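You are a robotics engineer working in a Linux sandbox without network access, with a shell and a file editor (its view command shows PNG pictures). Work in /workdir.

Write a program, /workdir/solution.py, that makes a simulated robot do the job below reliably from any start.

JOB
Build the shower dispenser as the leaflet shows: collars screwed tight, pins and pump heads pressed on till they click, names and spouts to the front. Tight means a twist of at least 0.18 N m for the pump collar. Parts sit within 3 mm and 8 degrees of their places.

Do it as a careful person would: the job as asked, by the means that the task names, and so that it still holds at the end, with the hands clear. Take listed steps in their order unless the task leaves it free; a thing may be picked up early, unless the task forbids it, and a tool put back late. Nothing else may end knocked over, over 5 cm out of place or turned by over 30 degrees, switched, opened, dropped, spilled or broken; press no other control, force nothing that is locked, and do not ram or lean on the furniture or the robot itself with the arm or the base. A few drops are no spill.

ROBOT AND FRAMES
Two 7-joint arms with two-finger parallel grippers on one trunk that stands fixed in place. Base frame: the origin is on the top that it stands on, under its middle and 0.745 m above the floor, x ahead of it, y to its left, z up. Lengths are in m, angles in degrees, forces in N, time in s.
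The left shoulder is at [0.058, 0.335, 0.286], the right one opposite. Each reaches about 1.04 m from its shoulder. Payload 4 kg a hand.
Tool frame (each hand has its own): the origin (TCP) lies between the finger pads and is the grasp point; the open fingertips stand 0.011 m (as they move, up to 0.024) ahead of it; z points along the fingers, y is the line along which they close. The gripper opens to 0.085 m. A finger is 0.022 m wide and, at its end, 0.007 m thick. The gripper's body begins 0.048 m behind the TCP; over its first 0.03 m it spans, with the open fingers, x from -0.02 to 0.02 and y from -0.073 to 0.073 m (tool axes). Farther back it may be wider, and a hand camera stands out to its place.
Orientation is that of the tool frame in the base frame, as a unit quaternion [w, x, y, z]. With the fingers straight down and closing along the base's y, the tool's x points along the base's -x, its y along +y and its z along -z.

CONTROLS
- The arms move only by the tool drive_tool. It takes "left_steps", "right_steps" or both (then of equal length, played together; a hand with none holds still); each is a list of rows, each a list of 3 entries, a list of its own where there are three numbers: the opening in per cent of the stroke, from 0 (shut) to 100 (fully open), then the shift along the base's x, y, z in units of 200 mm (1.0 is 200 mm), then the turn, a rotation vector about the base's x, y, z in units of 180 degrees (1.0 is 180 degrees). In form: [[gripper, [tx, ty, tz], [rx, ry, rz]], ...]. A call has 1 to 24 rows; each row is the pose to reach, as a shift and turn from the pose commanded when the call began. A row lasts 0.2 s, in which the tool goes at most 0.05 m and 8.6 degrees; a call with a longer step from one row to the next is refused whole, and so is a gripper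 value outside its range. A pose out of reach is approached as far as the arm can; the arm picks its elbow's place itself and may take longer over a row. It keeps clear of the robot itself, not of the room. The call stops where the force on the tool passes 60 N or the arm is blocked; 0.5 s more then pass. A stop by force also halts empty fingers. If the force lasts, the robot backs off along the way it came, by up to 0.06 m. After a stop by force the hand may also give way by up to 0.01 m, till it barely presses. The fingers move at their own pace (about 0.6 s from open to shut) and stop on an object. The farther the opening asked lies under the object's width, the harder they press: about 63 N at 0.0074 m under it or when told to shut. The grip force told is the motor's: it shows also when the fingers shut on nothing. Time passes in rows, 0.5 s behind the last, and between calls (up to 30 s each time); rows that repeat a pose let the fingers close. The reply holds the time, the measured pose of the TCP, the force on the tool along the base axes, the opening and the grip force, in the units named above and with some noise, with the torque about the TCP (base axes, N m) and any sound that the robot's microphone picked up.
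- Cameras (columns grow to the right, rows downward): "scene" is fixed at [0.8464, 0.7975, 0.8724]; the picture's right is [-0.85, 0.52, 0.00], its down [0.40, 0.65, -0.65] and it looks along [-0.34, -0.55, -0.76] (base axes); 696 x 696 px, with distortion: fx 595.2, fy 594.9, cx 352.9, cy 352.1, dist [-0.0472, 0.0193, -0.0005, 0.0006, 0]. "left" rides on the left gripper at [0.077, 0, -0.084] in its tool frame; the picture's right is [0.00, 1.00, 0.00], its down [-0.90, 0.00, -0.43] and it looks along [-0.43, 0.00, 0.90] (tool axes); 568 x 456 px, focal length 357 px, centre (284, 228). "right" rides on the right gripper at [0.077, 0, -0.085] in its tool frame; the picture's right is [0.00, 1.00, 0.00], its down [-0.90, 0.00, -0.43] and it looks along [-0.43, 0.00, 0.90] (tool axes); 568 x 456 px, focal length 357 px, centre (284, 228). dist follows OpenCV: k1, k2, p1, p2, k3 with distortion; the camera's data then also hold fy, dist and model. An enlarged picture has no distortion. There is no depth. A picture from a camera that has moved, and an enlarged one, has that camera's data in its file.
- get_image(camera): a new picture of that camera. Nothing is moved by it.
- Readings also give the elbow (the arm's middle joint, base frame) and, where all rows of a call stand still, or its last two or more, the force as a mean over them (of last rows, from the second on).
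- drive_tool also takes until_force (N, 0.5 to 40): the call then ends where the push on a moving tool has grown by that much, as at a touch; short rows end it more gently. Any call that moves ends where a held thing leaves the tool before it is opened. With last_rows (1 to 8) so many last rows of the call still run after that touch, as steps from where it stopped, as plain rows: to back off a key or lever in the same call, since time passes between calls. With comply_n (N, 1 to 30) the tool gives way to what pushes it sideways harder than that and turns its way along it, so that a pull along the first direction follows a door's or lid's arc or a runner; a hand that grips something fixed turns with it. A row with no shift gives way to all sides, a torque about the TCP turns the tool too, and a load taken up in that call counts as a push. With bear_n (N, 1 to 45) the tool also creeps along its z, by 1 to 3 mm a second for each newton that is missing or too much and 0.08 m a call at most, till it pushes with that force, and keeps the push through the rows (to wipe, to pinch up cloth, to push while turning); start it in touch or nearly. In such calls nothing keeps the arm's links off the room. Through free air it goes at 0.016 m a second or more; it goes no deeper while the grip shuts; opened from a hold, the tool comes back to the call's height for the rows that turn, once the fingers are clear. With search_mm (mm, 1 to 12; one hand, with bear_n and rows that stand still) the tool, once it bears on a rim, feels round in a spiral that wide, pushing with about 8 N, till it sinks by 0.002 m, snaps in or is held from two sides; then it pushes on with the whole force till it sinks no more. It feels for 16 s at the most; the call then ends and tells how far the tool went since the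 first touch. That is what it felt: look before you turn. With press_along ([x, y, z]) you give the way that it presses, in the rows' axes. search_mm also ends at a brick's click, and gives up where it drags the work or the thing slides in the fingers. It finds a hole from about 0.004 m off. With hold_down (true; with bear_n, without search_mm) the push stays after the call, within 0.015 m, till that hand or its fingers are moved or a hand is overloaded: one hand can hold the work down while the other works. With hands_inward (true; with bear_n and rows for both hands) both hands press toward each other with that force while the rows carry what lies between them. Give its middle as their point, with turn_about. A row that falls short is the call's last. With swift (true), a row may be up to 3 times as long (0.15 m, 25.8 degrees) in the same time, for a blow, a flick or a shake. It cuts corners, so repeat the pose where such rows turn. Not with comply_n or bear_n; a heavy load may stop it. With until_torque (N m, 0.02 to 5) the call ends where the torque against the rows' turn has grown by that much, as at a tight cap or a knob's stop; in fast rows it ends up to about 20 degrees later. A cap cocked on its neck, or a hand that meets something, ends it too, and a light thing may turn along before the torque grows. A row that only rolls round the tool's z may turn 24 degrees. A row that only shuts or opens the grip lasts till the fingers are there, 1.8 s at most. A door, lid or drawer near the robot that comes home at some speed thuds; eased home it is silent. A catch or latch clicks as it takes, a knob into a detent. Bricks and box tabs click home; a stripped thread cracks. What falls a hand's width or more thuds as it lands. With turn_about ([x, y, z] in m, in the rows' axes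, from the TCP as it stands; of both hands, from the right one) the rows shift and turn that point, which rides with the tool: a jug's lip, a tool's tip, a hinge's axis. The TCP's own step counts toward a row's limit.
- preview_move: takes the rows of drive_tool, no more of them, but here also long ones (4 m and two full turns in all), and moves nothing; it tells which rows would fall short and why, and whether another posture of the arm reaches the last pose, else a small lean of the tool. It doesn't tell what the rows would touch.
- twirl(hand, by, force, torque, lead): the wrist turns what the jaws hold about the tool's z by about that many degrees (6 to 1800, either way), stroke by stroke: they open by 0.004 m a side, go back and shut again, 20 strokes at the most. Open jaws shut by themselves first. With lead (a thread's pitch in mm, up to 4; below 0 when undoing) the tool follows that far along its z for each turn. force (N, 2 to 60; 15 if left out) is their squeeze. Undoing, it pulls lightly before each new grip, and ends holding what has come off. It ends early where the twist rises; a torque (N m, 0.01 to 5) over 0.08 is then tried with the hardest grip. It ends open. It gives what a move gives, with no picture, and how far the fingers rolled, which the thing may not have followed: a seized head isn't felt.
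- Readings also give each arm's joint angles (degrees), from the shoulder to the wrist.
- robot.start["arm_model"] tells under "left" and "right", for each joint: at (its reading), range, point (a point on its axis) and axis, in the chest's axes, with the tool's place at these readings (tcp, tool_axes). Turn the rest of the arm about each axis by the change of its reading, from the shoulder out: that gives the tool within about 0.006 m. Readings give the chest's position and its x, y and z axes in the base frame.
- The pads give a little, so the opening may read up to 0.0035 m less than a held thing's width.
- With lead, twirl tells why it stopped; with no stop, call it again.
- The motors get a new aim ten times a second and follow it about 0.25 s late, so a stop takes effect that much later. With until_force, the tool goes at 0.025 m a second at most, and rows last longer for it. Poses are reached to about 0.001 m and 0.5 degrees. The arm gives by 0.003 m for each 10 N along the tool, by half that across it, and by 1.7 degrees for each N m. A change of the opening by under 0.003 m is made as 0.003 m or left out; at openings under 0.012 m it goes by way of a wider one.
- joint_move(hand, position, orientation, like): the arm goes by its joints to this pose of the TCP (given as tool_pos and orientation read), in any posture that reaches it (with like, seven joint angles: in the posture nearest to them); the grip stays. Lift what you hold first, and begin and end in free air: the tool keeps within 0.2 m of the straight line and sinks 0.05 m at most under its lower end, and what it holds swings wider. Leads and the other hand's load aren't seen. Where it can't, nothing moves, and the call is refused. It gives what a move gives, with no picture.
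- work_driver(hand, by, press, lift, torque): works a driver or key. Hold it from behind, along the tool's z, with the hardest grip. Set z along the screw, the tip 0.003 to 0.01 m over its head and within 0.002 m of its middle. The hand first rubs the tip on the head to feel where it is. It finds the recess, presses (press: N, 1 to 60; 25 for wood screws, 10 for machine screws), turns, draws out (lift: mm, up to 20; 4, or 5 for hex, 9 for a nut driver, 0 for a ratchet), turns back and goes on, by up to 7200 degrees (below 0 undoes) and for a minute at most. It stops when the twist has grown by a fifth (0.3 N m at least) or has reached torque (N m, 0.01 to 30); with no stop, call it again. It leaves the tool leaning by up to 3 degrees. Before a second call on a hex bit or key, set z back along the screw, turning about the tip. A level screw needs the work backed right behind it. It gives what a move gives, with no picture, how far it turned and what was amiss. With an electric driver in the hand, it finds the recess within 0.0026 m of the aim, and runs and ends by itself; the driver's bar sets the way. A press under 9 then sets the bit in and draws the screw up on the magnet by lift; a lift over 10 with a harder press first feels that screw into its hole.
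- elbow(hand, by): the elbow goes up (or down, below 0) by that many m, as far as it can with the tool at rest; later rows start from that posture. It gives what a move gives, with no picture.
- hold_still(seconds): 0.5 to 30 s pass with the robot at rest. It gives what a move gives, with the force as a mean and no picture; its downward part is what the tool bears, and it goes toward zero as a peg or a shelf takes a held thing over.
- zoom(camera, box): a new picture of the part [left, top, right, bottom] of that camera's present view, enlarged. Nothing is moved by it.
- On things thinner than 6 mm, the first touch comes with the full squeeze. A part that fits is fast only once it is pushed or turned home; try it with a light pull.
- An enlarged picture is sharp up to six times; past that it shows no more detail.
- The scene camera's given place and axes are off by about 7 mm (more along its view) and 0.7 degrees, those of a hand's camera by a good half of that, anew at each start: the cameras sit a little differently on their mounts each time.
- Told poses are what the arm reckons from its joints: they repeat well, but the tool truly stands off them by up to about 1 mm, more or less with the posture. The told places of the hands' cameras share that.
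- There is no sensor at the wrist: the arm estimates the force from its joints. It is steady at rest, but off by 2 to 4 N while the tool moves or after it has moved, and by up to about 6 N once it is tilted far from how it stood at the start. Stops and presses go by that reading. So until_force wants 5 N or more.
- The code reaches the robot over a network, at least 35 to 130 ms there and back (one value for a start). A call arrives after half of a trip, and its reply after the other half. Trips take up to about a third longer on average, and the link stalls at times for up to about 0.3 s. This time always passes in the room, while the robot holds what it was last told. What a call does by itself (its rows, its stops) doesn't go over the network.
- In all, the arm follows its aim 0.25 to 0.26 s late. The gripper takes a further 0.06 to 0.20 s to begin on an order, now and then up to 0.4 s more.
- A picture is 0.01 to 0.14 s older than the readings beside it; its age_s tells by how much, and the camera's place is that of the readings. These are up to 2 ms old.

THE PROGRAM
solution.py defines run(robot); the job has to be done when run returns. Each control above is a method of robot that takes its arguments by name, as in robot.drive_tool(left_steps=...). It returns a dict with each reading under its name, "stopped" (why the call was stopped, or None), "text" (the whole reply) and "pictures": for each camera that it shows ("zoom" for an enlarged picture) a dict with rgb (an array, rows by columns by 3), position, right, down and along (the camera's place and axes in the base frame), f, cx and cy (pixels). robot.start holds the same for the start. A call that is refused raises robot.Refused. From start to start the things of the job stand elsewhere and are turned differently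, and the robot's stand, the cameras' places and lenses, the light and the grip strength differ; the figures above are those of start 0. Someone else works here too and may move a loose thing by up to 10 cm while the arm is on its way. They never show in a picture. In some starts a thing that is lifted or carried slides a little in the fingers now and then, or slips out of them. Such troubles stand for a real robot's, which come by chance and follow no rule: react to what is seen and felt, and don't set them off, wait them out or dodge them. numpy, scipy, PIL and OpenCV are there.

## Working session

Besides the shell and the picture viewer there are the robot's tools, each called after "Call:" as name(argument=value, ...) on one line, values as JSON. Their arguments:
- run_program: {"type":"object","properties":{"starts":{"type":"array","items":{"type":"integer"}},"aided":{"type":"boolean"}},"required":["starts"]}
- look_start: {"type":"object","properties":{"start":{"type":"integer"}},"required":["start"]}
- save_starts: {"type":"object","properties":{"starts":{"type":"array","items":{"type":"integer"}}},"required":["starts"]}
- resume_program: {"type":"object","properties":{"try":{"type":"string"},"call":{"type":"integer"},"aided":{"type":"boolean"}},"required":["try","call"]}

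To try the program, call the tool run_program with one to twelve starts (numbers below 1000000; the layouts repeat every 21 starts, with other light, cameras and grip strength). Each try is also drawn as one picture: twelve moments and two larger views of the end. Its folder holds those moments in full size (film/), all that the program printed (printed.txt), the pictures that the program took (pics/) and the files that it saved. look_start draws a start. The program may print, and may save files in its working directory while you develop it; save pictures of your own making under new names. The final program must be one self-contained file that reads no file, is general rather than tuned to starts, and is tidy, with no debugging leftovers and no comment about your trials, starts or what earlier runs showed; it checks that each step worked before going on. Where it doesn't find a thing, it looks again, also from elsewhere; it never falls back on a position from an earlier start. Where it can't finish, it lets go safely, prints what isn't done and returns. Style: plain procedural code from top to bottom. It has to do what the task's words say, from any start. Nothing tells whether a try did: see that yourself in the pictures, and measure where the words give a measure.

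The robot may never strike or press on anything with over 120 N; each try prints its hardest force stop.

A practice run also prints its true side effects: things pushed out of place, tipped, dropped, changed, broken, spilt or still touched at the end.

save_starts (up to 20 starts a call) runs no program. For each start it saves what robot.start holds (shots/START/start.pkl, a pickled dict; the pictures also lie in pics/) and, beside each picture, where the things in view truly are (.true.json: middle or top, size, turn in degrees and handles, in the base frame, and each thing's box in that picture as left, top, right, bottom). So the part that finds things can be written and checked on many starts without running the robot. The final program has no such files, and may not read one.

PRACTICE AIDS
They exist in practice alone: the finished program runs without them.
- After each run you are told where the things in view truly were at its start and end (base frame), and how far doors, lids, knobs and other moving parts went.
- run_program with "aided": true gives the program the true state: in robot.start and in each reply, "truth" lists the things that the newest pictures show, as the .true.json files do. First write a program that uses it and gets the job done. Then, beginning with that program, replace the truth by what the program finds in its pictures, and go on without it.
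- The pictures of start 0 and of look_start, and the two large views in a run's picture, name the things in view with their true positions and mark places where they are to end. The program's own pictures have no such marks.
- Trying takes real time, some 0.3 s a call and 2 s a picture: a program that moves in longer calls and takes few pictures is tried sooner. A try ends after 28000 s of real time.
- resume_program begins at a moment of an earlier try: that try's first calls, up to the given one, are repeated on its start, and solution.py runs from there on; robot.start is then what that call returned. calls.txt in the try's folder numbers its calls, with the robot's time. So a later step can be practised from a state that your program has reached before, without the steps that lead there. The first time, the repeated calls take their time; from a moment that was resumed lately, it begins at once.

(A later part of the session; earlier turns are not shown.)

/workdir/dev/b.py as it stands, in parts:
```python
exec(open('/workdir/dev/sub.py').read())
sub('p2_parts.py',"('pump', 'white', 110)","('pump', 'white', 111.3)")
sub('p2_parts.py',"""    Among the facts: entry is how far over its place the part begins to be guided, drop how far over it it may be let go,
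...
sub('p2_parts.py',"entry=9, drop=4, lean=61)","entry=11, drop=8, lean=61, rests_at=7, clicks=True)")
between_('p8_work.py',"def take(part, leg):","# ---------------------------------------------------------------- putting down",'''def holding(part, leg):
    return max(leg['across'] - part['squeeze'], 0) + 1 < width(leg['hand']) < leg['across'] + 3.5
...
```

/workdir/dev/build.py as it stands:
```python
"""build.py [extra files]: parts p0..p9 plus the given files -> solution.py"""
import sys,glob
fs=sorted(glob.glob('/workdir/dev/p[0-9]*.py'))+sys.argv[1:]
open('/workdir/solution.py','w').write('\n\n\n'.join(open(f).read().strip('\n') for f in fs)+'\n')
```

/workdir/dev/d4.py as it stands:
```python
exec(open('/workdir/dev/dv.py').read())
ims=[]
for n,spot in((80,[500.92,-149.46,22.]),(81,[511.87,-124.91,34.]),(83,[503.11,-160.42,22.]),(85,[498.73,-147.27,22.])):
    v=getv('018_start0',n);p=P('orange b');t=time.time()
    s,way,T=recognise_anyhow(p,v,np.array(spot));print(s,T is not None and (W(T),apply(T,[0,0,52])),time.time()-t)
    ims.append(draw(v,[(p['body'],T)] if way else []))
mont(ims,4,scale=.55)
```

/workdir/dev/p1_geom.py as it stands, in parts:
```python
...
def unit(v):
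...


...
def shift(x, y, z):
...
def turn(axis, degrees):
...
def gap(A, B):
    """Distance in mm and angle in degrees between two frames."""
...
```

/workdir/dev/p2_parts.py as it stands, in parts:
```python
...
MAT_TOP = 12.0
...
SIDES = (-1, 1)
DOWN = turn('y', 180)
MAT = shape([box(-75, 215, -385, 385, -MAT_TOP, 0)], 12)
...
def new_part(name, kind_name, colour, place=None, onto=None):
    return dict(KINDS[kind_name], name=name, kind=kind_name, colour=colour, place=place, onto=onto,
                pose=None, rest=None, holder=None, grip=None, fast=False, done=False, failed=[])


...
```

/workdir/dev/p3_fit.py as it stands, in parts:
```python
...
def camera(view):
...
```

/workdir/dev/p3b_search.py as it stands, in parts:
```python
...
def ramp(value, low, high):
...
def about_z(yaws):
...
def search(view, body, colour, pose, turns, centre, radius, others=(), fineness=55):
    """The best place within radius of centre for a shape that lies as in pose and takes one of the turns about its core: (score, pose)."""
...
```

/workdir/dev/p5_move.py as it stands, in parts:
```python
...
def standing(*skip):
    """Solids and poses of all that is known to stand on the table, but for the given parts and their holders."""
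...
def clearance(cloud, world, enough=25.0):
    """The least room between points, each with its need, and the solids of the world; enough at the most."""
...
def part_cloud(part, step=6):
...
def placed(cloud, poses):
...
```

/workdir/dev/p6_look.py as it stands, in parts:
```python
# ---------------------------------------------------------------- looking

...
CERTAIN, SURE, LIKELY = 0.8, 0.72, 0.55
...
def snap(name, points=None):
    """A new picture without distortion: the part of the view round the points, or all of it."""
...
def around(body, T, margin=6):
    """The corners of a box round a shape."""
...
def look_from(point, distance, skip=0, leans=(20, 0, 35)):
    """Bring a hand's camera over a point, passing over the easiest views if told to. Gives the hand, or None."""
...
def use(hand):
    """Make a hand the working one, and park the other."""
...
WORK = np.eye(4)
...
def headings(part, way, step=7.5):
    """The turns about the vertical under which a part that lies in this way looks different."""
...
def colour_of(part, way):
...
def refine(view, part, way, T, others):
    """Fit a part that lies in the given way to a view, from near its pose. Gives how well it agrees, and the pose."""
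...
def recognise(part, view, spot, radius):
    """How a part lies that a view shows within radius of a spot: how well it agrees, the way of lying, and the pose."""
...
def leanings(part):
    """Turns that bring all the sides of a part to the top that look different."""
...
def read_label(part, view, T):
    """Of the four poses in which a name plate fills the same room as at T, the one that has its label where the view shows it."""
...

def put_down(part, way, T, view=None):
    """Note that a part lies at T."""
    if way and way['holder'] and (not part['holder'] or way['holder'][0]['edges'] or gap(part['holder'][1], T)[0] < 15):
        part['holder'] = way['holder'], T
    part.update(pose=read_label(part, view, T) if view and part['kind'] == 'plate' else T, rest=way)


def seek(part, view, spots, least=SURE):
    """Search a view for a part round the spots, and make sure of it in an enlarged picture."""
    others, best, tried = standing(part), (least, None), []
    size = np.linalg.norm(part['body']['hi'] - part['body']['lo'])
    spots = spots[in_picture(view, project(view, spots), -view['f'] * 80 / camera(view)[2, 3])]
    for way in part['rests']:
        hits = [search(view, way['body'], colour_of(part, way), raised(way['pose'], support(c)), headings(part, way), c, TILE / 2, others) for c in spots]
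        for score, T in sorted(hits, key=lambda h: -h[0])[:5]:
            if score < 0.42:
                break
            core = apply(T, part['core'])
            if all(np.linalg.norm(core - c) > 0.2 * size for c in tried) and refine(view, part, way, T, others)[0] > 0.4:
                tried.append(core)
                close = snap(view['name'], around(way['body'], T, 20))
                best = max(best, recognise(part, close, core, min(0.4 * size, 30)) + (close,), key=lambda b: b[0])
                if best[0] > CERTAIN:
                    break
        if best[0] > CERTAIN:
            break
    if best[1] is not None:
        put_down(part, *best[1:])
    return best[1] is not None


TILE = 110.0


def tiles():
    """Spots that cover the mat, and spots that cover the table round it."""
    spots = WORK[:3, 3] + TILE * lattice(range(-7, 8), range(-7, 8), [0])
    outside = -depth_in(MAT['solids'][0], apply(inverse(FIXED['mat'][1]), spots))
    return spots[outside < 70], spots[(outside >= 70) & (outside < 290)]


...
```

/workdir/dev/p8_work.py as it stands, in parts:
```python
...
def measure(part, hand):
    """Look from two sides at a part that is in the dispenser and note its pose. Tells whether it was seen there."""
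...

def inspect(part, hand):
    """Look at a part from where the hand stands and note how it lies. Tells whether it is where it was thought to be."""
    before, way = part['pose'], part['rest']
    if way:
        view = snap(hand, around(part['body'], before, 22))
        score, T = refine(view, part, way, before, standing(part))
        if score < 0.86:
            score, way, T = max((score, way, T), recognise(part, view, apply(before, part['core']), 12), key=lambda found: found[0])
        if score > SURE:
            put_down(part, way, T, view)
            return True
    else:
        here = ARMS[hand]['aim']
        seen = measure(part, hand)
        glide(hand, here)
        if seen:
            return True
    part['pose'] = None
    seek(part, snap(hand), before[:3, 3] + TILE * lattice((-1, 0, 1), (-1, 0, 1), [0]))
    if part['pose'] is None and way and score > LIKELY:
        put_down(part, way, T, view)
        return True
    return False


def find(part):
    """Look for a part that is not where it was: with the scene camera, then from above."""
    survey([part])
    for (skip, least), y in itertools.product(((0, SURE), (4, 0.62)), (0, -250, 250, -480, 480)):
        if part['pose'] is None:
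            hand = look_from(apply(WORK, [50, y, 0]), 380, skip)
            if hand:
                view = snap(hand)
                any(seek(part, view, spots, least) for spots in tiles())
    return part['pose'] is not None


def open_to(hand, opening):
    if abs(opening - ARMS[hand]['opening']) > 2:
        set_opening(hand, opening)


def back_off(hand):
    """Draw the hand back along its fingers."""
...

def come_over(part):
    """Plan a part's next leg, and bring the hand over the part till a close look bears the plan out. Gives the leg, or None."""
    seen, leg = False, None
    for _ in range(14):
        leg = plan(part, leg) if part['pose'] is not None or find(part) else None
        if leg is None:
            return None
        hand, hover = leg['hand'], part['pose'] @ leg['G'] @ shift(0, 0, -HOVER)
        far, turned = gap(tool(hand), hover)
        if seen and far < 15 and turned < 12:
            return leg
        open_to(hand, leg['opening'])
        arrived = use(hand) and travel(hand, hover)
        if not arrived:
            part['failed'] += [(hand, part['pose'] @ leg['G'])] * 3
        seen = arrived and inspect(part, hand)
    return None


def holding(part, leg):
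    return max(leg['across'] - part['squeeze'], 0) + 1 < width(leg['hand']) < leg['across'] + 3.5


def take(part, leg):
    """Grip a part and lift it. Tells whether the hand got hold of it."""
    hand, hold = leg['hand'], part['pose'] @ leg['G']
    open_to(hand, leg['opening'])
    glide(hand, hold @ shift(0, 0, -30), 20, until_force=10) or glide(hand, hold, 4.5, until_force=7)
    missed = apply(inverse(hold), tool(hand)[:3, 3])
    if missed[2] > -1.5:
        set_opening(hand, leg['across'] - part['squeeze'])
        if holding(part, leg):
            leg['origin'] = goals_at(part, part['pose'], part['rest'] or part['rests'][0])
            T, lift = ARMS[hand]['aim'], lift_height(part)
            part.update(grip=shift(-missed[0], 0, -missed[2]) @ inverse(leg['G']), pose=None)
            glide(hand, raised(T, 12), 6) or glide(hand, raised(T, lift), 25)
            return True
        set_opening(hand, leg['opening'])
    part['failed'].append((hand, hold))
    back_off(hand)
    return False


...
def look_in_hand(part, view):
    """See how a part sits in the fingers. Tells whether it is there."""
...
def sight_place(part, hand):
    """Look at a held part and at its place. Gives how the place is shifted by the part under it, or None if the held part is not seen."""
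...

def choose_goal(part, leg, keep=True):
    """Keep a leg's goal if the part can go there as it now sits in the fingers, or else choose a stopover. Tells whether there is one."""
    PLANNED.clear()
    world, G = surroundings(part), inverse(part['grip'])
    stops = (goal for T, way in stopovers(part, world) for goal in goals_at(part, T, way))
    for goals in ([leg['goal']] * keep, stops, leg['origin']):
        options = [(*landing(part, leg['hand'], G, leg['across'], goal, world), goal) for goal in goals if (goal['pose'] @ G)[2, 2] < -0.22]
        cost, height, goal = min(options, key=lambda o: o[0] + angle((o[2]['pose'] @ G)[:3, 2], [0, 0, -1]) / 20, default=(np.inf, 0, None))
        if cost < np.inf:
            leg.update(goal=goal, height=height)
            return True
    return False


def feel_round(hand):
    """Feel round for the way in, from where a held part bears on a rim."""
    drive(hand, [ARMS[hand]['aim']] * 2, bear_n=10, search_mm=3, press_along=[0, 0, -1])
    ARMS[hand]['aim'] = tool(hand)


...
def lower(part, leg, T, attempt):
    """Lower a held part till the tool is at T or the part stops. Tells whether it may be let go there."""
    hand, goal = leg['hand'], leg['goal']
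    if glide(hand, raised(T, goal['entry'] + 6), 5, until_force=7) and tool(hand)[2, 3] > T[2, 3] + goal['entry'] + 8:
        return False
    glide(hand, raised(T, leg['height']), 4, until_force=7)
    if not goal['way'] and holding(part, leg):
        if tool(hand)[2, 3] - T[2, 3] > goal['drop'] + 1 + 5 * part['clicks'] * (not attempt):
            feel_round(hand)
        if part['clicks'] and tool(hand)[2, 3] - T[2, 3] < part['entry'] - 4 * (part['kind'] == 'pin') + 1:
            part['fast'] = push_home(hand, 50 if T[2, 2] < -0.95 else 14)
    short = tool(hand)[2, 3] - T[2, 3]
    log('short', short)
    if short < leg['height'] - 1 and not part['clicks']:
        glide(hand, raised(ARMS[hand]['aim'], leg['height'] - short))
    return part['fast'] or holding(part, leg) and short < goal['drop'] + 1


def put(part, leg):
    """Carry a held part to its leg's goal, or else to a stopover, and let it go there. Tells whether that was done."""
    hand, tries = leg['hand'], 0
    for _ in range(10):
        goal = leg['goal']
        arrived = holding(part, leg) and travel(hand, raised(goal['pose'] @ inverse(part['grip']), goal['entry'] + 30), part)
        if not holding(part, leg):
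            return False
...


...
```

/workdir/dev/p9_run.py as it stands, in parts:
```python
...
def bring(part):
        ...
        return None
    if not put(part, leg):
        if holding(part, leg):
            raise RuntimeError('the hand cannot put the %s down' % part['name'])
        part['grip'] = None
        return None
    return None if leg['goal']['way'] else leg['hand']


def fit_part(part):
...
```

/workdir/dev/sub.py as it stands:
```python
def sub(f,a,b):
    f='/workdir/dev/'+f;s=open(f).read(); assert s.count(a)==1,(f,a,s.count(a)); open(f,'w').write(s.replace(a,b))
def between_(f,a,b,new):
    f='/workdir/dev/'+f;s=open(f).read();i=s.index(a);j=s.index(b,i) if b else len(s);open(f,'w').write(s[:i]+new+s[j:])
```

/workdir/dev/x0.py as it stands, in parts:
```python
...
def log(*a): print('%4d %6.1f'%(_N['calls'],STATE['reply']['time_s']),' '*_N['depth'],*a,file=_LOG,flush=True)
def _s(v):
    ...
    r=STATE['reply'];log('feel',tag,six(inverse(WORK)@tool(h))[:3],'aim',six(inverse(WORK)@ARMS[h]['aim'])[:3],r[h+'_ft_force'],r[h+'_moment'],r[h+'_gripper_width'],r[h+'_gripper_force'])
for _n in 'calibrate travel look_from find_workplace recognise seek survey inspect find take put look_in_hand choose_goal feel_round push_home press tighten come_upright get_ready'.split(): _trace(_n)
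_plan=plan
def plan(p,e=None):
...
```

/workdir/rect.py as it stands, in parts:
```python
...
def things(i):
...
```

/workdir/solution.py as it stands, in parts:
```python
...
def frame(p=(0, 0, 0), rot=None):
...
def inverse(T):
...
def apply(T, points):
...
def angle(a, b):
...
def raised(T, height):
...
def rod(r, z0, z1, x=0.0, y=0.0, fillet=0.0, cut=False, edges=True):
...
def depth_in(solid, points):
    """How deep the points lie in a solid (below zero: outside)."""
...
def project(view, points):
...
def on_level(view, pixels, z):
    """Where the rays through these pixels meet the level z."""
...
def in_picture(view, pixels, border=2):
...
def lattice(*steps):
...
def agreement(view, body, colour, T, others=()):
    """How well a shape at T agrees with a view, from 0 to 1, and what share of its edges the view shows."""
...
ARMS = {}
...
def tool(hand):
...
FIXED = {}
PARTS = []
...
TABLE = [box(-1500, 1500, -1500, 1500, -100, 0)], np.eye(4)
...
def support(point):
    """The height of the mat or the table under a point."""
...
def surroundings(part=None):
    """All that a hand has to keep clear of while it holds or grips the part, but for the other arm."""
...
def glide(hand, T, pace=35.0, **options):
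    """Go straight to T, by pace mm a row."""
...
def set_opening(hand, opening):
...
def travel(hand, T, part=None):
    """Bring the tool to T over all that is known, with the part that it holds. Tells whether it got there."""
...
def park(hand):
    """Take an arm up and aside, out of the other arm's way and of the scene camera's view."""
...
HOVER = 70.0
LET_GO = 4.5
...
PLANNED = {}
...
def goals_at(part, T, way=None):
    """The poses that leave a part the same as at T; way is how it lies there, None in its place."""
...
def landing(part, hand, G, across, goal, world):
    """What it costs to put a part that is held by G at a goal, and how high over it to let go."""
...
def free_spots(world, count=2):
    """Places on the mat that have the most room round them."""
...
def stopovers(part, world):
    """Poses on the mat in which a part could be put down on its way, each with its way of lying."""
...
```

View /workdir/m.png

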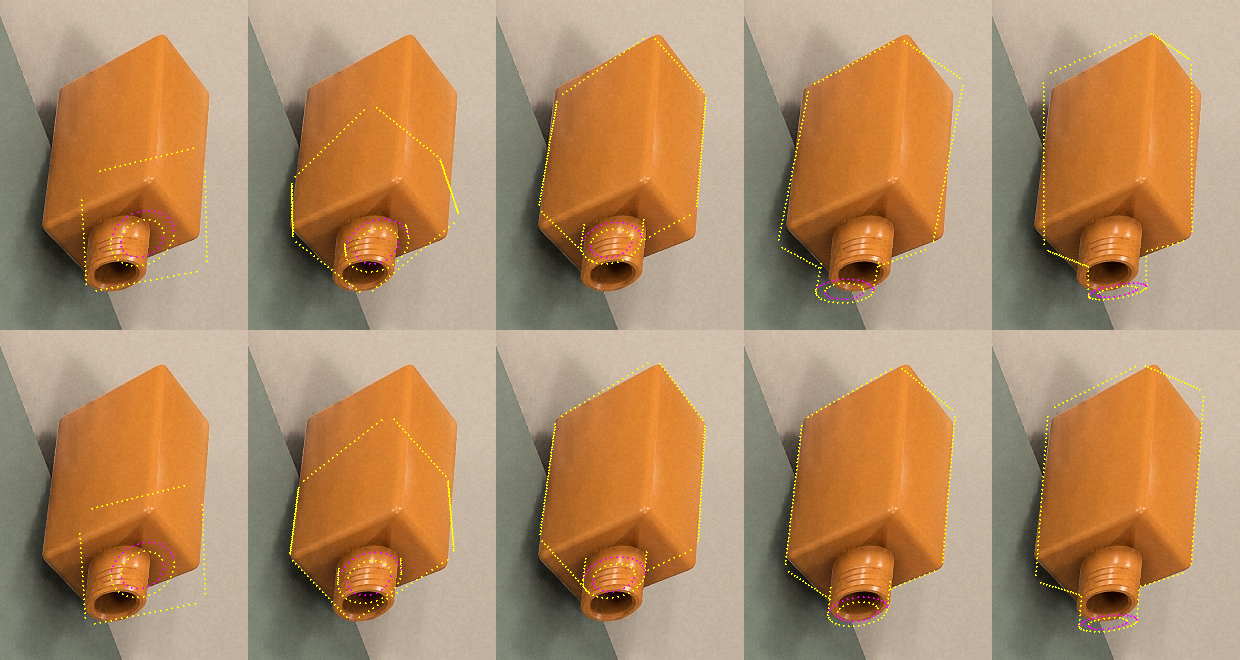

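```bash
cd /workdir && python - <<'E'
import sys;sys.path.insert(0,'dev')
from sub import *
between_('p6_look.py',"def recognise_anyhow(","def read_label(",'''def refine_anyhow(view, part, T, others):
    """Like refine, for a part that may lie at any slant; it has to rest on something."""
    score, T = refine(view, part, part['anyhow'], T, others)
    floating = clearance(placed(part_cloud(part, 3 + part['size'] / 60), [T]), others + [TABLE])
    return score - 0.04 - 0.2 * ramp(abs(floating), 5, 20), shift(*unit(T[:3, 3] - camera(view)[:3, 3]) * np.clip(floating, -10, 10)) @ T


def recognise_anyhow(part, view, spot):
    """Like recognise, for a part that lies aslant on an edge or on other things."""
    others, leans = standing(part), np.array(leanings(part))
    starts = [search(view, part['body'], part['colour'], shift(*spot - part['core']), yaw @ leans, spot, 0.25 * part['size'], others, 45)[1]
              for yaw in about_z(range(0, 360, 15))]
    found = [(0.0, None)]
    for _ in range(3):
        found = sorted(found + [refine_anyhow(view, part, T, others) for T in starts if T is not None], key=lambda f: -f[0])
        if not 0.45 < found[0][0] < 0.9:
            break
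        leaders = [T for k, (_, T) in enumerate(found) if T is not None and all(gap(T, U)[1] > 5 for _, U in found[:k] if U is not None)][:3]
        starts = [T @ shift(*part['core']) @ turn(axis, 10 * side) @ shift(*-part['core']) for T in leaders for axis in 'xyz' for side in SIDES]
    return found[0][0], None if found[0][1] is None else part['anyhow'], found[0][1]


''')
E
python dev/d4.py
```

```text
0.9417048222062827 (array([  93.6, -435.6,   11. ,  -38.9,   76.3,   88.4]), array([ 499.04, -135.18,   32.7 ])) 2.7708818912506104
0.9470619942713162 (array([  93.9, -434.9,   11.4,  -39.4,   76.1,   87.9]), array([ 499.31, -134.5 ,   33.23])) 2.676016330718994
0.9439560206519128 (array([  93.8, -438.7,   12.8,  -38.8,   76.7,   88.4]), array([ 499.3 , -138.14,   34.27])) 3.2158243656158447
0.9379500837030735 (array([  92.3, -435.2,   12.7,   80.5,    9.4, -142.8]), array([ 497.13, -134.96,   33.29])) 2.6507890224456787
```

```bash
cd /workdir && python - <<'E'
import sys;sys.path.insert(0,'dev')
from sub import *
between_('p6_look.py',"def put_down(",None,'''def put_down(part, way, T, view=None):
    """Note that a part lies at T."""
    if way and way['holder'] and (not part['holder'] or way['holder'][0]['edges'] or gap(part['holder'][1], T)[0] < 15):
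        part['holder'] = way['holder'], T
    if part['turns'] == 0 and abs(T[2, 2]) < 0.98:
        level = unit(np.cross([0, 0, 1], T[:3, 2]))
        T = frame(T[:3, 3], np.column_stack([np.cross(level, T[:3, 2]), level, T[:3, 2]]))
    part.update(pose=read_label(part, view, T) if view and part['kind'] == 'plate' else T, rest=way)


def where(part):
    return apply(part['pose'], part['core'])


def candidates(part, way, view, spots):
    """The likeliest poses round the spots for a part that lies in a way, each with a rough score; its known twins are left out."""
    others, turns = standing(part), about_z(headings(part, way))
    twins = [project(view, where(p)) for p in PARTS if p['pose'] is not None and (p['kind'], p['colour']) == (part['kind'], part['colour'])]
    hits = [search(view, way['body'], colour_of(part, way), raised(way['pose'], c[2]), turns, c, TILE / 2, others) for c in spots]
    return [(score, T) for score, T in sorted(hits, key=lambda hit: -hit[0])[:5] if score > 0.42
            and all(np.linalg.norm(on_level(view, twin, apply(T, part['core'])[2]) - apply(T, part['core'])) > 8 for twin in twins)]


def landfall(part, view, point):
    """Where a part that is seen at a point comes to rest, going along the line of sight."""
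    ray, world = unit(point - camera(view)[:3, 3]), standing(part) + [TABLE]
    need = min(part['body']['hi'] - part['body']['lo']) / 2 + 2
    steps = (point + t * ray for t in range(-30, 200, 3))
    return next((p for p in steps if clearance(np.array([[*p, need]]), world) < 0), point)


def seek(part, view, spots, least=SURE, anyhow=False):
    """Search a view for a part round the spots, and make sure of it in an enlarged picture. With anyhow, it may lie at any slant."""
    best, tried, hints = (least, None), [], []
    spots = spots[in_picture(view, project(view, spots), -view['f'] * 80 / camera(view)[2, 3])]
    for way in part['rests']:
        for score, T in candidates(part, way, view, spots) if best[0] < CERTAIN else ():
            core = apply(T, part['core'])
            hints += [(score, core)] * (not way['by_holder'])
            new = best[0] < CERTAIN and all(np.linalg.norm(core - c) > 0.2 * part['size'] for c in tried)
            if new and refine(view, part, way, T, standing(part))[0] > 0.4:
                tried.append(core)
                close = snap(view['name'], around(way['body'], T, 20))
                best = max(best, recognise(part, close, core, min(0.4 * part['size'], 30)) + (close,), key=lambda b: b[0])
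    tried = []
    for _, core in sorted(hints, key=lambda hint: -hint[0]) if anyhow else ():
        core = landfall(part, view, core)
        if best[0] < CERTAIN and len(tried) < 3 and all(np.linalg.norm(core - c) > 0.25 * part['size'] for c in tried):
            tried.append(core)
            close = snap(view['name'], core + (0.4 * part['size'] + 12) * lattice(SIDES, SIDES, SIDES))
            best = max(best, recognise_anyhow(part, close, core) + (close,), key=lambda b: b[0])
    if best[1] is not None:
        put_down(part, *best[1:])
    return best[1] is not None


TILE = 110.0


def tiles(centre, count):
    """Spots on the mat or the table, count of them to each side of a centre."""
    steps = range(-count, count + 1)
    return np.array([[*spot[:2], support(spot)] for spot in centre + TILE * lattice(steps, steps, [0])])


def over_dispenser():
    return apply(WORK, lattice((-20, 90), (-110, 0, 110), [95]))


def regions(anyhow):
    """Spots that cover the mat, and spots that cover the table round it; with anyhow also the top of the dispenser."""
    spots = tiles(WORK[:3, 3], 7)
    outside = -depth_in(MAT['solids'][0], apply(inverse(FIXED['mat'][1]), spots))
    return [spots[outside < 70]] + [over_dispenser()] * anyhow + [spots[(outside >= 70) & (outside < 290)]]


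def survey(parts, anyhow=False):
    """Look for the parts with the scene camera, the big ones first."""
    if park('left') and park('right'):
        view = snap('scene', apply(WORK, lattice((-250, 220), (-560, 420), [0])))
        for spots in regions(anyhow):
            for part in sorted(parts, key=lambda p: -np.prod(p['body']['hi'] - p['body']['lo']) * (1 + 9 * (p['kind'] == 'bottle'))):
                if part['pose'] is None:
                    seek(part, view, spots, SURE, anyhow)
''')
sub('p6_look.py',"    size = np.linalg.norm(part['body']['hi'] - part['body']['lo'])\n","") if "    size = np.linalg.norm(part['body']['hi']" in open('/workdir/dev/p6_look.py').read() else 0
between_('p8_work.py',"def inspect(","def open_to",'''def inspect(part, hand):
    """Look at a part from where the hand stands and note how it lies. Tells whether it is where it was thought to be."""
    before, way, core = part['pose'], part['rest'], where(part)
    if way:
        view, others = snap(hand, around(part['body'], before, 22)), standing(part)
        score, T = refine_anyhow(view, part, before, others) if way is part['anyhow'] else refine(view, part, way, before, others)
        if score < 0.86:
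            score, way, T = max((score, way, T), recognise(part, view, core, 12), key=lambda found: found[0])
        if 0.3 < score < CERTAIN:
            score, way, T = max((score, way, T), recognise_anyhow(part, view, core), key=lambda found: found[0] - 0.04 * (found[1] is part['anyhow']))
        log('inspected', score, _s(way), _s(T))
        if score > SURE:
            put_down(part, way, T, view)
            return True
    else:
        here = ARMS[hand]['aim']
        seen = measure(part, hand)
        glide(hand, here)
        if seen:
            return True
    lose(part, core)
    seek(part, snap(hand), np.vstack([tiles(core, 1), over_dispenser()]), SURE, True)
    if part['pose'] is None and way and score > 0.62:
        put_down(part, way, T, view)
        return True
    return False


def lose(part, near):
    part.update(pose=None, grip=None, lost_near=np.array([near[0], near[1], MAT_TOP]))


def review(part, hand):
    """Look at the loose things round a part, and search for those that are gone. Tells whether the hand has stayed where it was."""
    view, gone = snap(hand), []
    for other in PARTS:
        way, T = other['rest'], other['pose']
        if other is not part and way and way is not other['anyhow'] and T is not None and np.linalg.norm(where(other) - where(part)) < 170:
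            others = standing(other)
            if agreement(view, way['body'], 'paper', T, others)[1] > 0.75:
                score, T = refine(view, other, way, T, others)
                log('review', other['name'], score, gap(T, other['pose'])) if score < 0.75 else 0
                if score > CERTAIN:
                    put_down(other, way, T)
                elif score < 0.35 and not other['done']:
                    lose(other, where(other))
                    gone.append(other)
    gone = [other for other in gone if not seek(other, view, tiles(other['lost_near'], 1))]
    if gone:
        survey(gone)
    return not gone


def find(part):
    """Look for a part that is not where it was: with the scene camera, then from above."""
    lost = part['lost_near'] is not None
    survey([part], lost)
    stations = [apply(WORK, [50, y, 0]) for y in (0, -250, 250, -480, 480)]
    if lost:
        stations = sorted(stations + [part['lost_near']], key=lambda station: np.linalg.norm(station - part['lost_near']))
    for (skip, least, anyhow), station in itertools.product(((0, SURE, lost), (4, 0.64, True)), stations):
        hand = part['pose'] is None and look_from(station, 380, skip)
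        if hand:
            view = snap(hand)
            any(seek(part, view, spots, least, anyhow) for spots in regions(anyhow))
    return part['pose'] is not None


''')
between_('p8_work.py',"def come_over(","def holding",'''def come_over(part):
    """Plan a part's next leg, and bring the hand over the part till a close look bears the plan out. Gives the leg, or None."""
    seen, leg, looks = False, None, 0
    for _ in range(16):
        if part['pose'] is None and not find(part):
            return None
        leg = plan(part, leg)
        if leg is None:
            hand = looks < 2 and look_from(where(part), 220, 3 * looks)
            if not hand:
                return None
            looks, seen = looks + 1, inspect(part, hand) and review(part, hand)
            continue
        hand, hover = leg['hand'], part['pose'] @ leg['G'] @ shift(0, 0, -HOVER)
        far, turned = gap(tool(hand), hover)
        if seen and far < 15 and turned < 12:
            return leg
        open_to(hand, leg['opening'])
        arrived = use(hand) and travel(hand, hover)
        if not arrived:
            part['failed'] += [(hand, part['pose'] @ leg['G'])] * 3
        seen = arrived and inspect(part, hand) and review(part, hand)
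    return None


''')
sub('p2_parts.py',"grip=None, fast=False","grip=None, lost_near=None, fast=False")
sub('p8_work.py',"            leg['origin'] = goals_at(part, part['pose'], part['rest'] or part['rests'][0])\n","")
between_('p8_work.py',"def choose_goal(","def feel_round",'''def as_it_hangs(part, world):
    """Goals on the mat for a held part, with the fingers straight down however it may sit in them."""
    for spot, yaw in itertools.product(free_spots(world), range(0, 360, 60)):
        T = turn('z', yaw) @ DOWN @ part['grip']
        under = np.r_[apply(T, part['core'])[:2], placed(part_cloud(part), [T])[:, 2].min()]
        yield dict(pose=shift(*spot - under) @ T, way=part['anyhow'], entry=10, drop=30)


def choose_goal(part, leg, keep=True):
    """Keep a leg's goal if the part can go there as it now sits in the fingers, or else choose another. Tells whether there is one."""
    PLANNED.clear()
    world, G = surroundings(part), inverse(part['grip'])
    home = goals_at(part, WORK @ part['place']) * (keep and not leg['goal']['way'])
    stops = (goal for T, way in stopovers(part, world) for goal in goals_at(part, T, way))
    for goals in ([leg['goal']] * keep, home, stops, as_it_hangs(part, world)):
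        best = np.inf
        for goal in sorted(goals, key=lambda goal: (goal['pose'] @ G)[2, 2]):
            lean = angle((goal['pose'] @ G)[:3, 2], [0, 0, -1])
            if lean < 77 and lean / 20 + 0.5 < best:
                cost, height = landing(part, leg['hand'], G, leg['across'], goal, world)
                if cost + lean / 20 < best:
                    best, choice = cost + lean / 20, dict(goal=goal, height=height)
        if best < np.inf:
            leg.update(choice)
            return True
    return False


''')
sub('p8_work.py',"holding(part, leg) and short < goal['drop'] + 1","holding(part, leg) and short < (leg['height'] + 10 if goal['way'] else goal['drop'] + 1)")
between_('p8_work.py',"def put(part, leg):","# ----------------------------------------------------------------",'''def let_go(part, leg):
    set_opening(leg['hand'], leg['across'] + LET_GO)
    near = tool(leg['hand'])[:3, 3]
    back_off(leg['hand'])
    lose(part, near)


def put(part, leg):
    """Carry a held part to its leg's goal, or else to a stopover, and let it go there. Tells whether that was done."""
    hand, tries = leg['hand'], 0
    for _ in range(10):
        goal = leg['goal']
        arrived = holding(part, leg) and travel(hand, raised(goal['pose'] @ inverse(part['grip']), goal['entry'] + 30), part)
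        if not holding(part, leg):
            return False
        if arrived and not goal['way']:
            error = sight_place(part, hand)
        else:
            error = np.eye(4) if look_in_hand(part, snap(hand, around(part['body'], tool(hand) @ part['grip'], 15))) else None
        if not choose_goal(part, leg, tries < 4):
            return False
        if arrived and (error is not None or goal['way']) and leg['goal'] is goal:
            there = goal['pose'] if goal['way'] else error @ goal['pose']
            T = there @ inverse(part['grip'])
            if lower(part, leg, T, tries):
                let_go(part, leg)
                if goal['way'] is not part['anyhow']:
                    put_down(part, goal['way'], there)
                return True
            glide(hand, raised(T, goal['entry'] + 30), 15)
            if goal['way']:
                FIXED['unknown thing %d' % len(FIXED)] = [rod(25, 0, 25)], shift(*apply(there, part['core'])[:2], MAT_TOP)
        tries = 0 if tries == 4 else tries + 1
    return False


''')
between_('p9_run.py',"    if not put(part, leg):","    return None if leg",'''    if not put(part, leg):
        hand = leg['hand']
        if holding(part, leg):
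            glide(hand, raised(ARMS[hand]['aim'], 25 - tool(hand)[2, 3]), 4, until_force=6)
            let_go(part, leg)
        lose(part, tool(hand)[:3, 3])
        return None
''')
sub('x0.py',"recognise seek","recognise recognise_anyhow seek")
E
python dev/build.py dev/x0.py && python -m pyflakes solution.py 2>/dev/null | head; grep -n "tiles()" dev/p*.py; for f in runs/018_start10/v0{4,5,6}*.pkl; do :; done; grep -E "recognise (green|orange|blue) name" -B1 runs/018_start10/log.txt | grep snap | head -3;  grep -E "name plate left" -B1 runs/018_start10/log.txt | grep snap | head -3
```

```text
  65   47.5     snap scene #45 f3359
  66   47.5     snap scene #46 f3399
  67   47.5     snap scene #47 f3380
 323  531.8   snap left #210 f754
 334  546.2   snap left #212 f720
 351  565.7   snap left #216 f757
```

```bash
cd /workdir; wc -l dev/p*.py dev/x*.py solution.py
```

```text
     8 dev/p0_head.py
   207 dev/p1_geom.py
   133 dev/p2_parts.py
   164 dev/p3_fit.py
   132 dev/p3b_search.py
   113 dev/p4_arm.py
   192 dev/p5_move.py
   328 dev/p6_look.py
   176 dev/p7_plan.py
   411 dev/p8_work.py
    79 dev/p9_run.py
   101 dev/x0.py
    12 dev/x1.py
    28 dev/x2.py
     1 dev/xs.py
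  2063 solution.py
  4148 total
```

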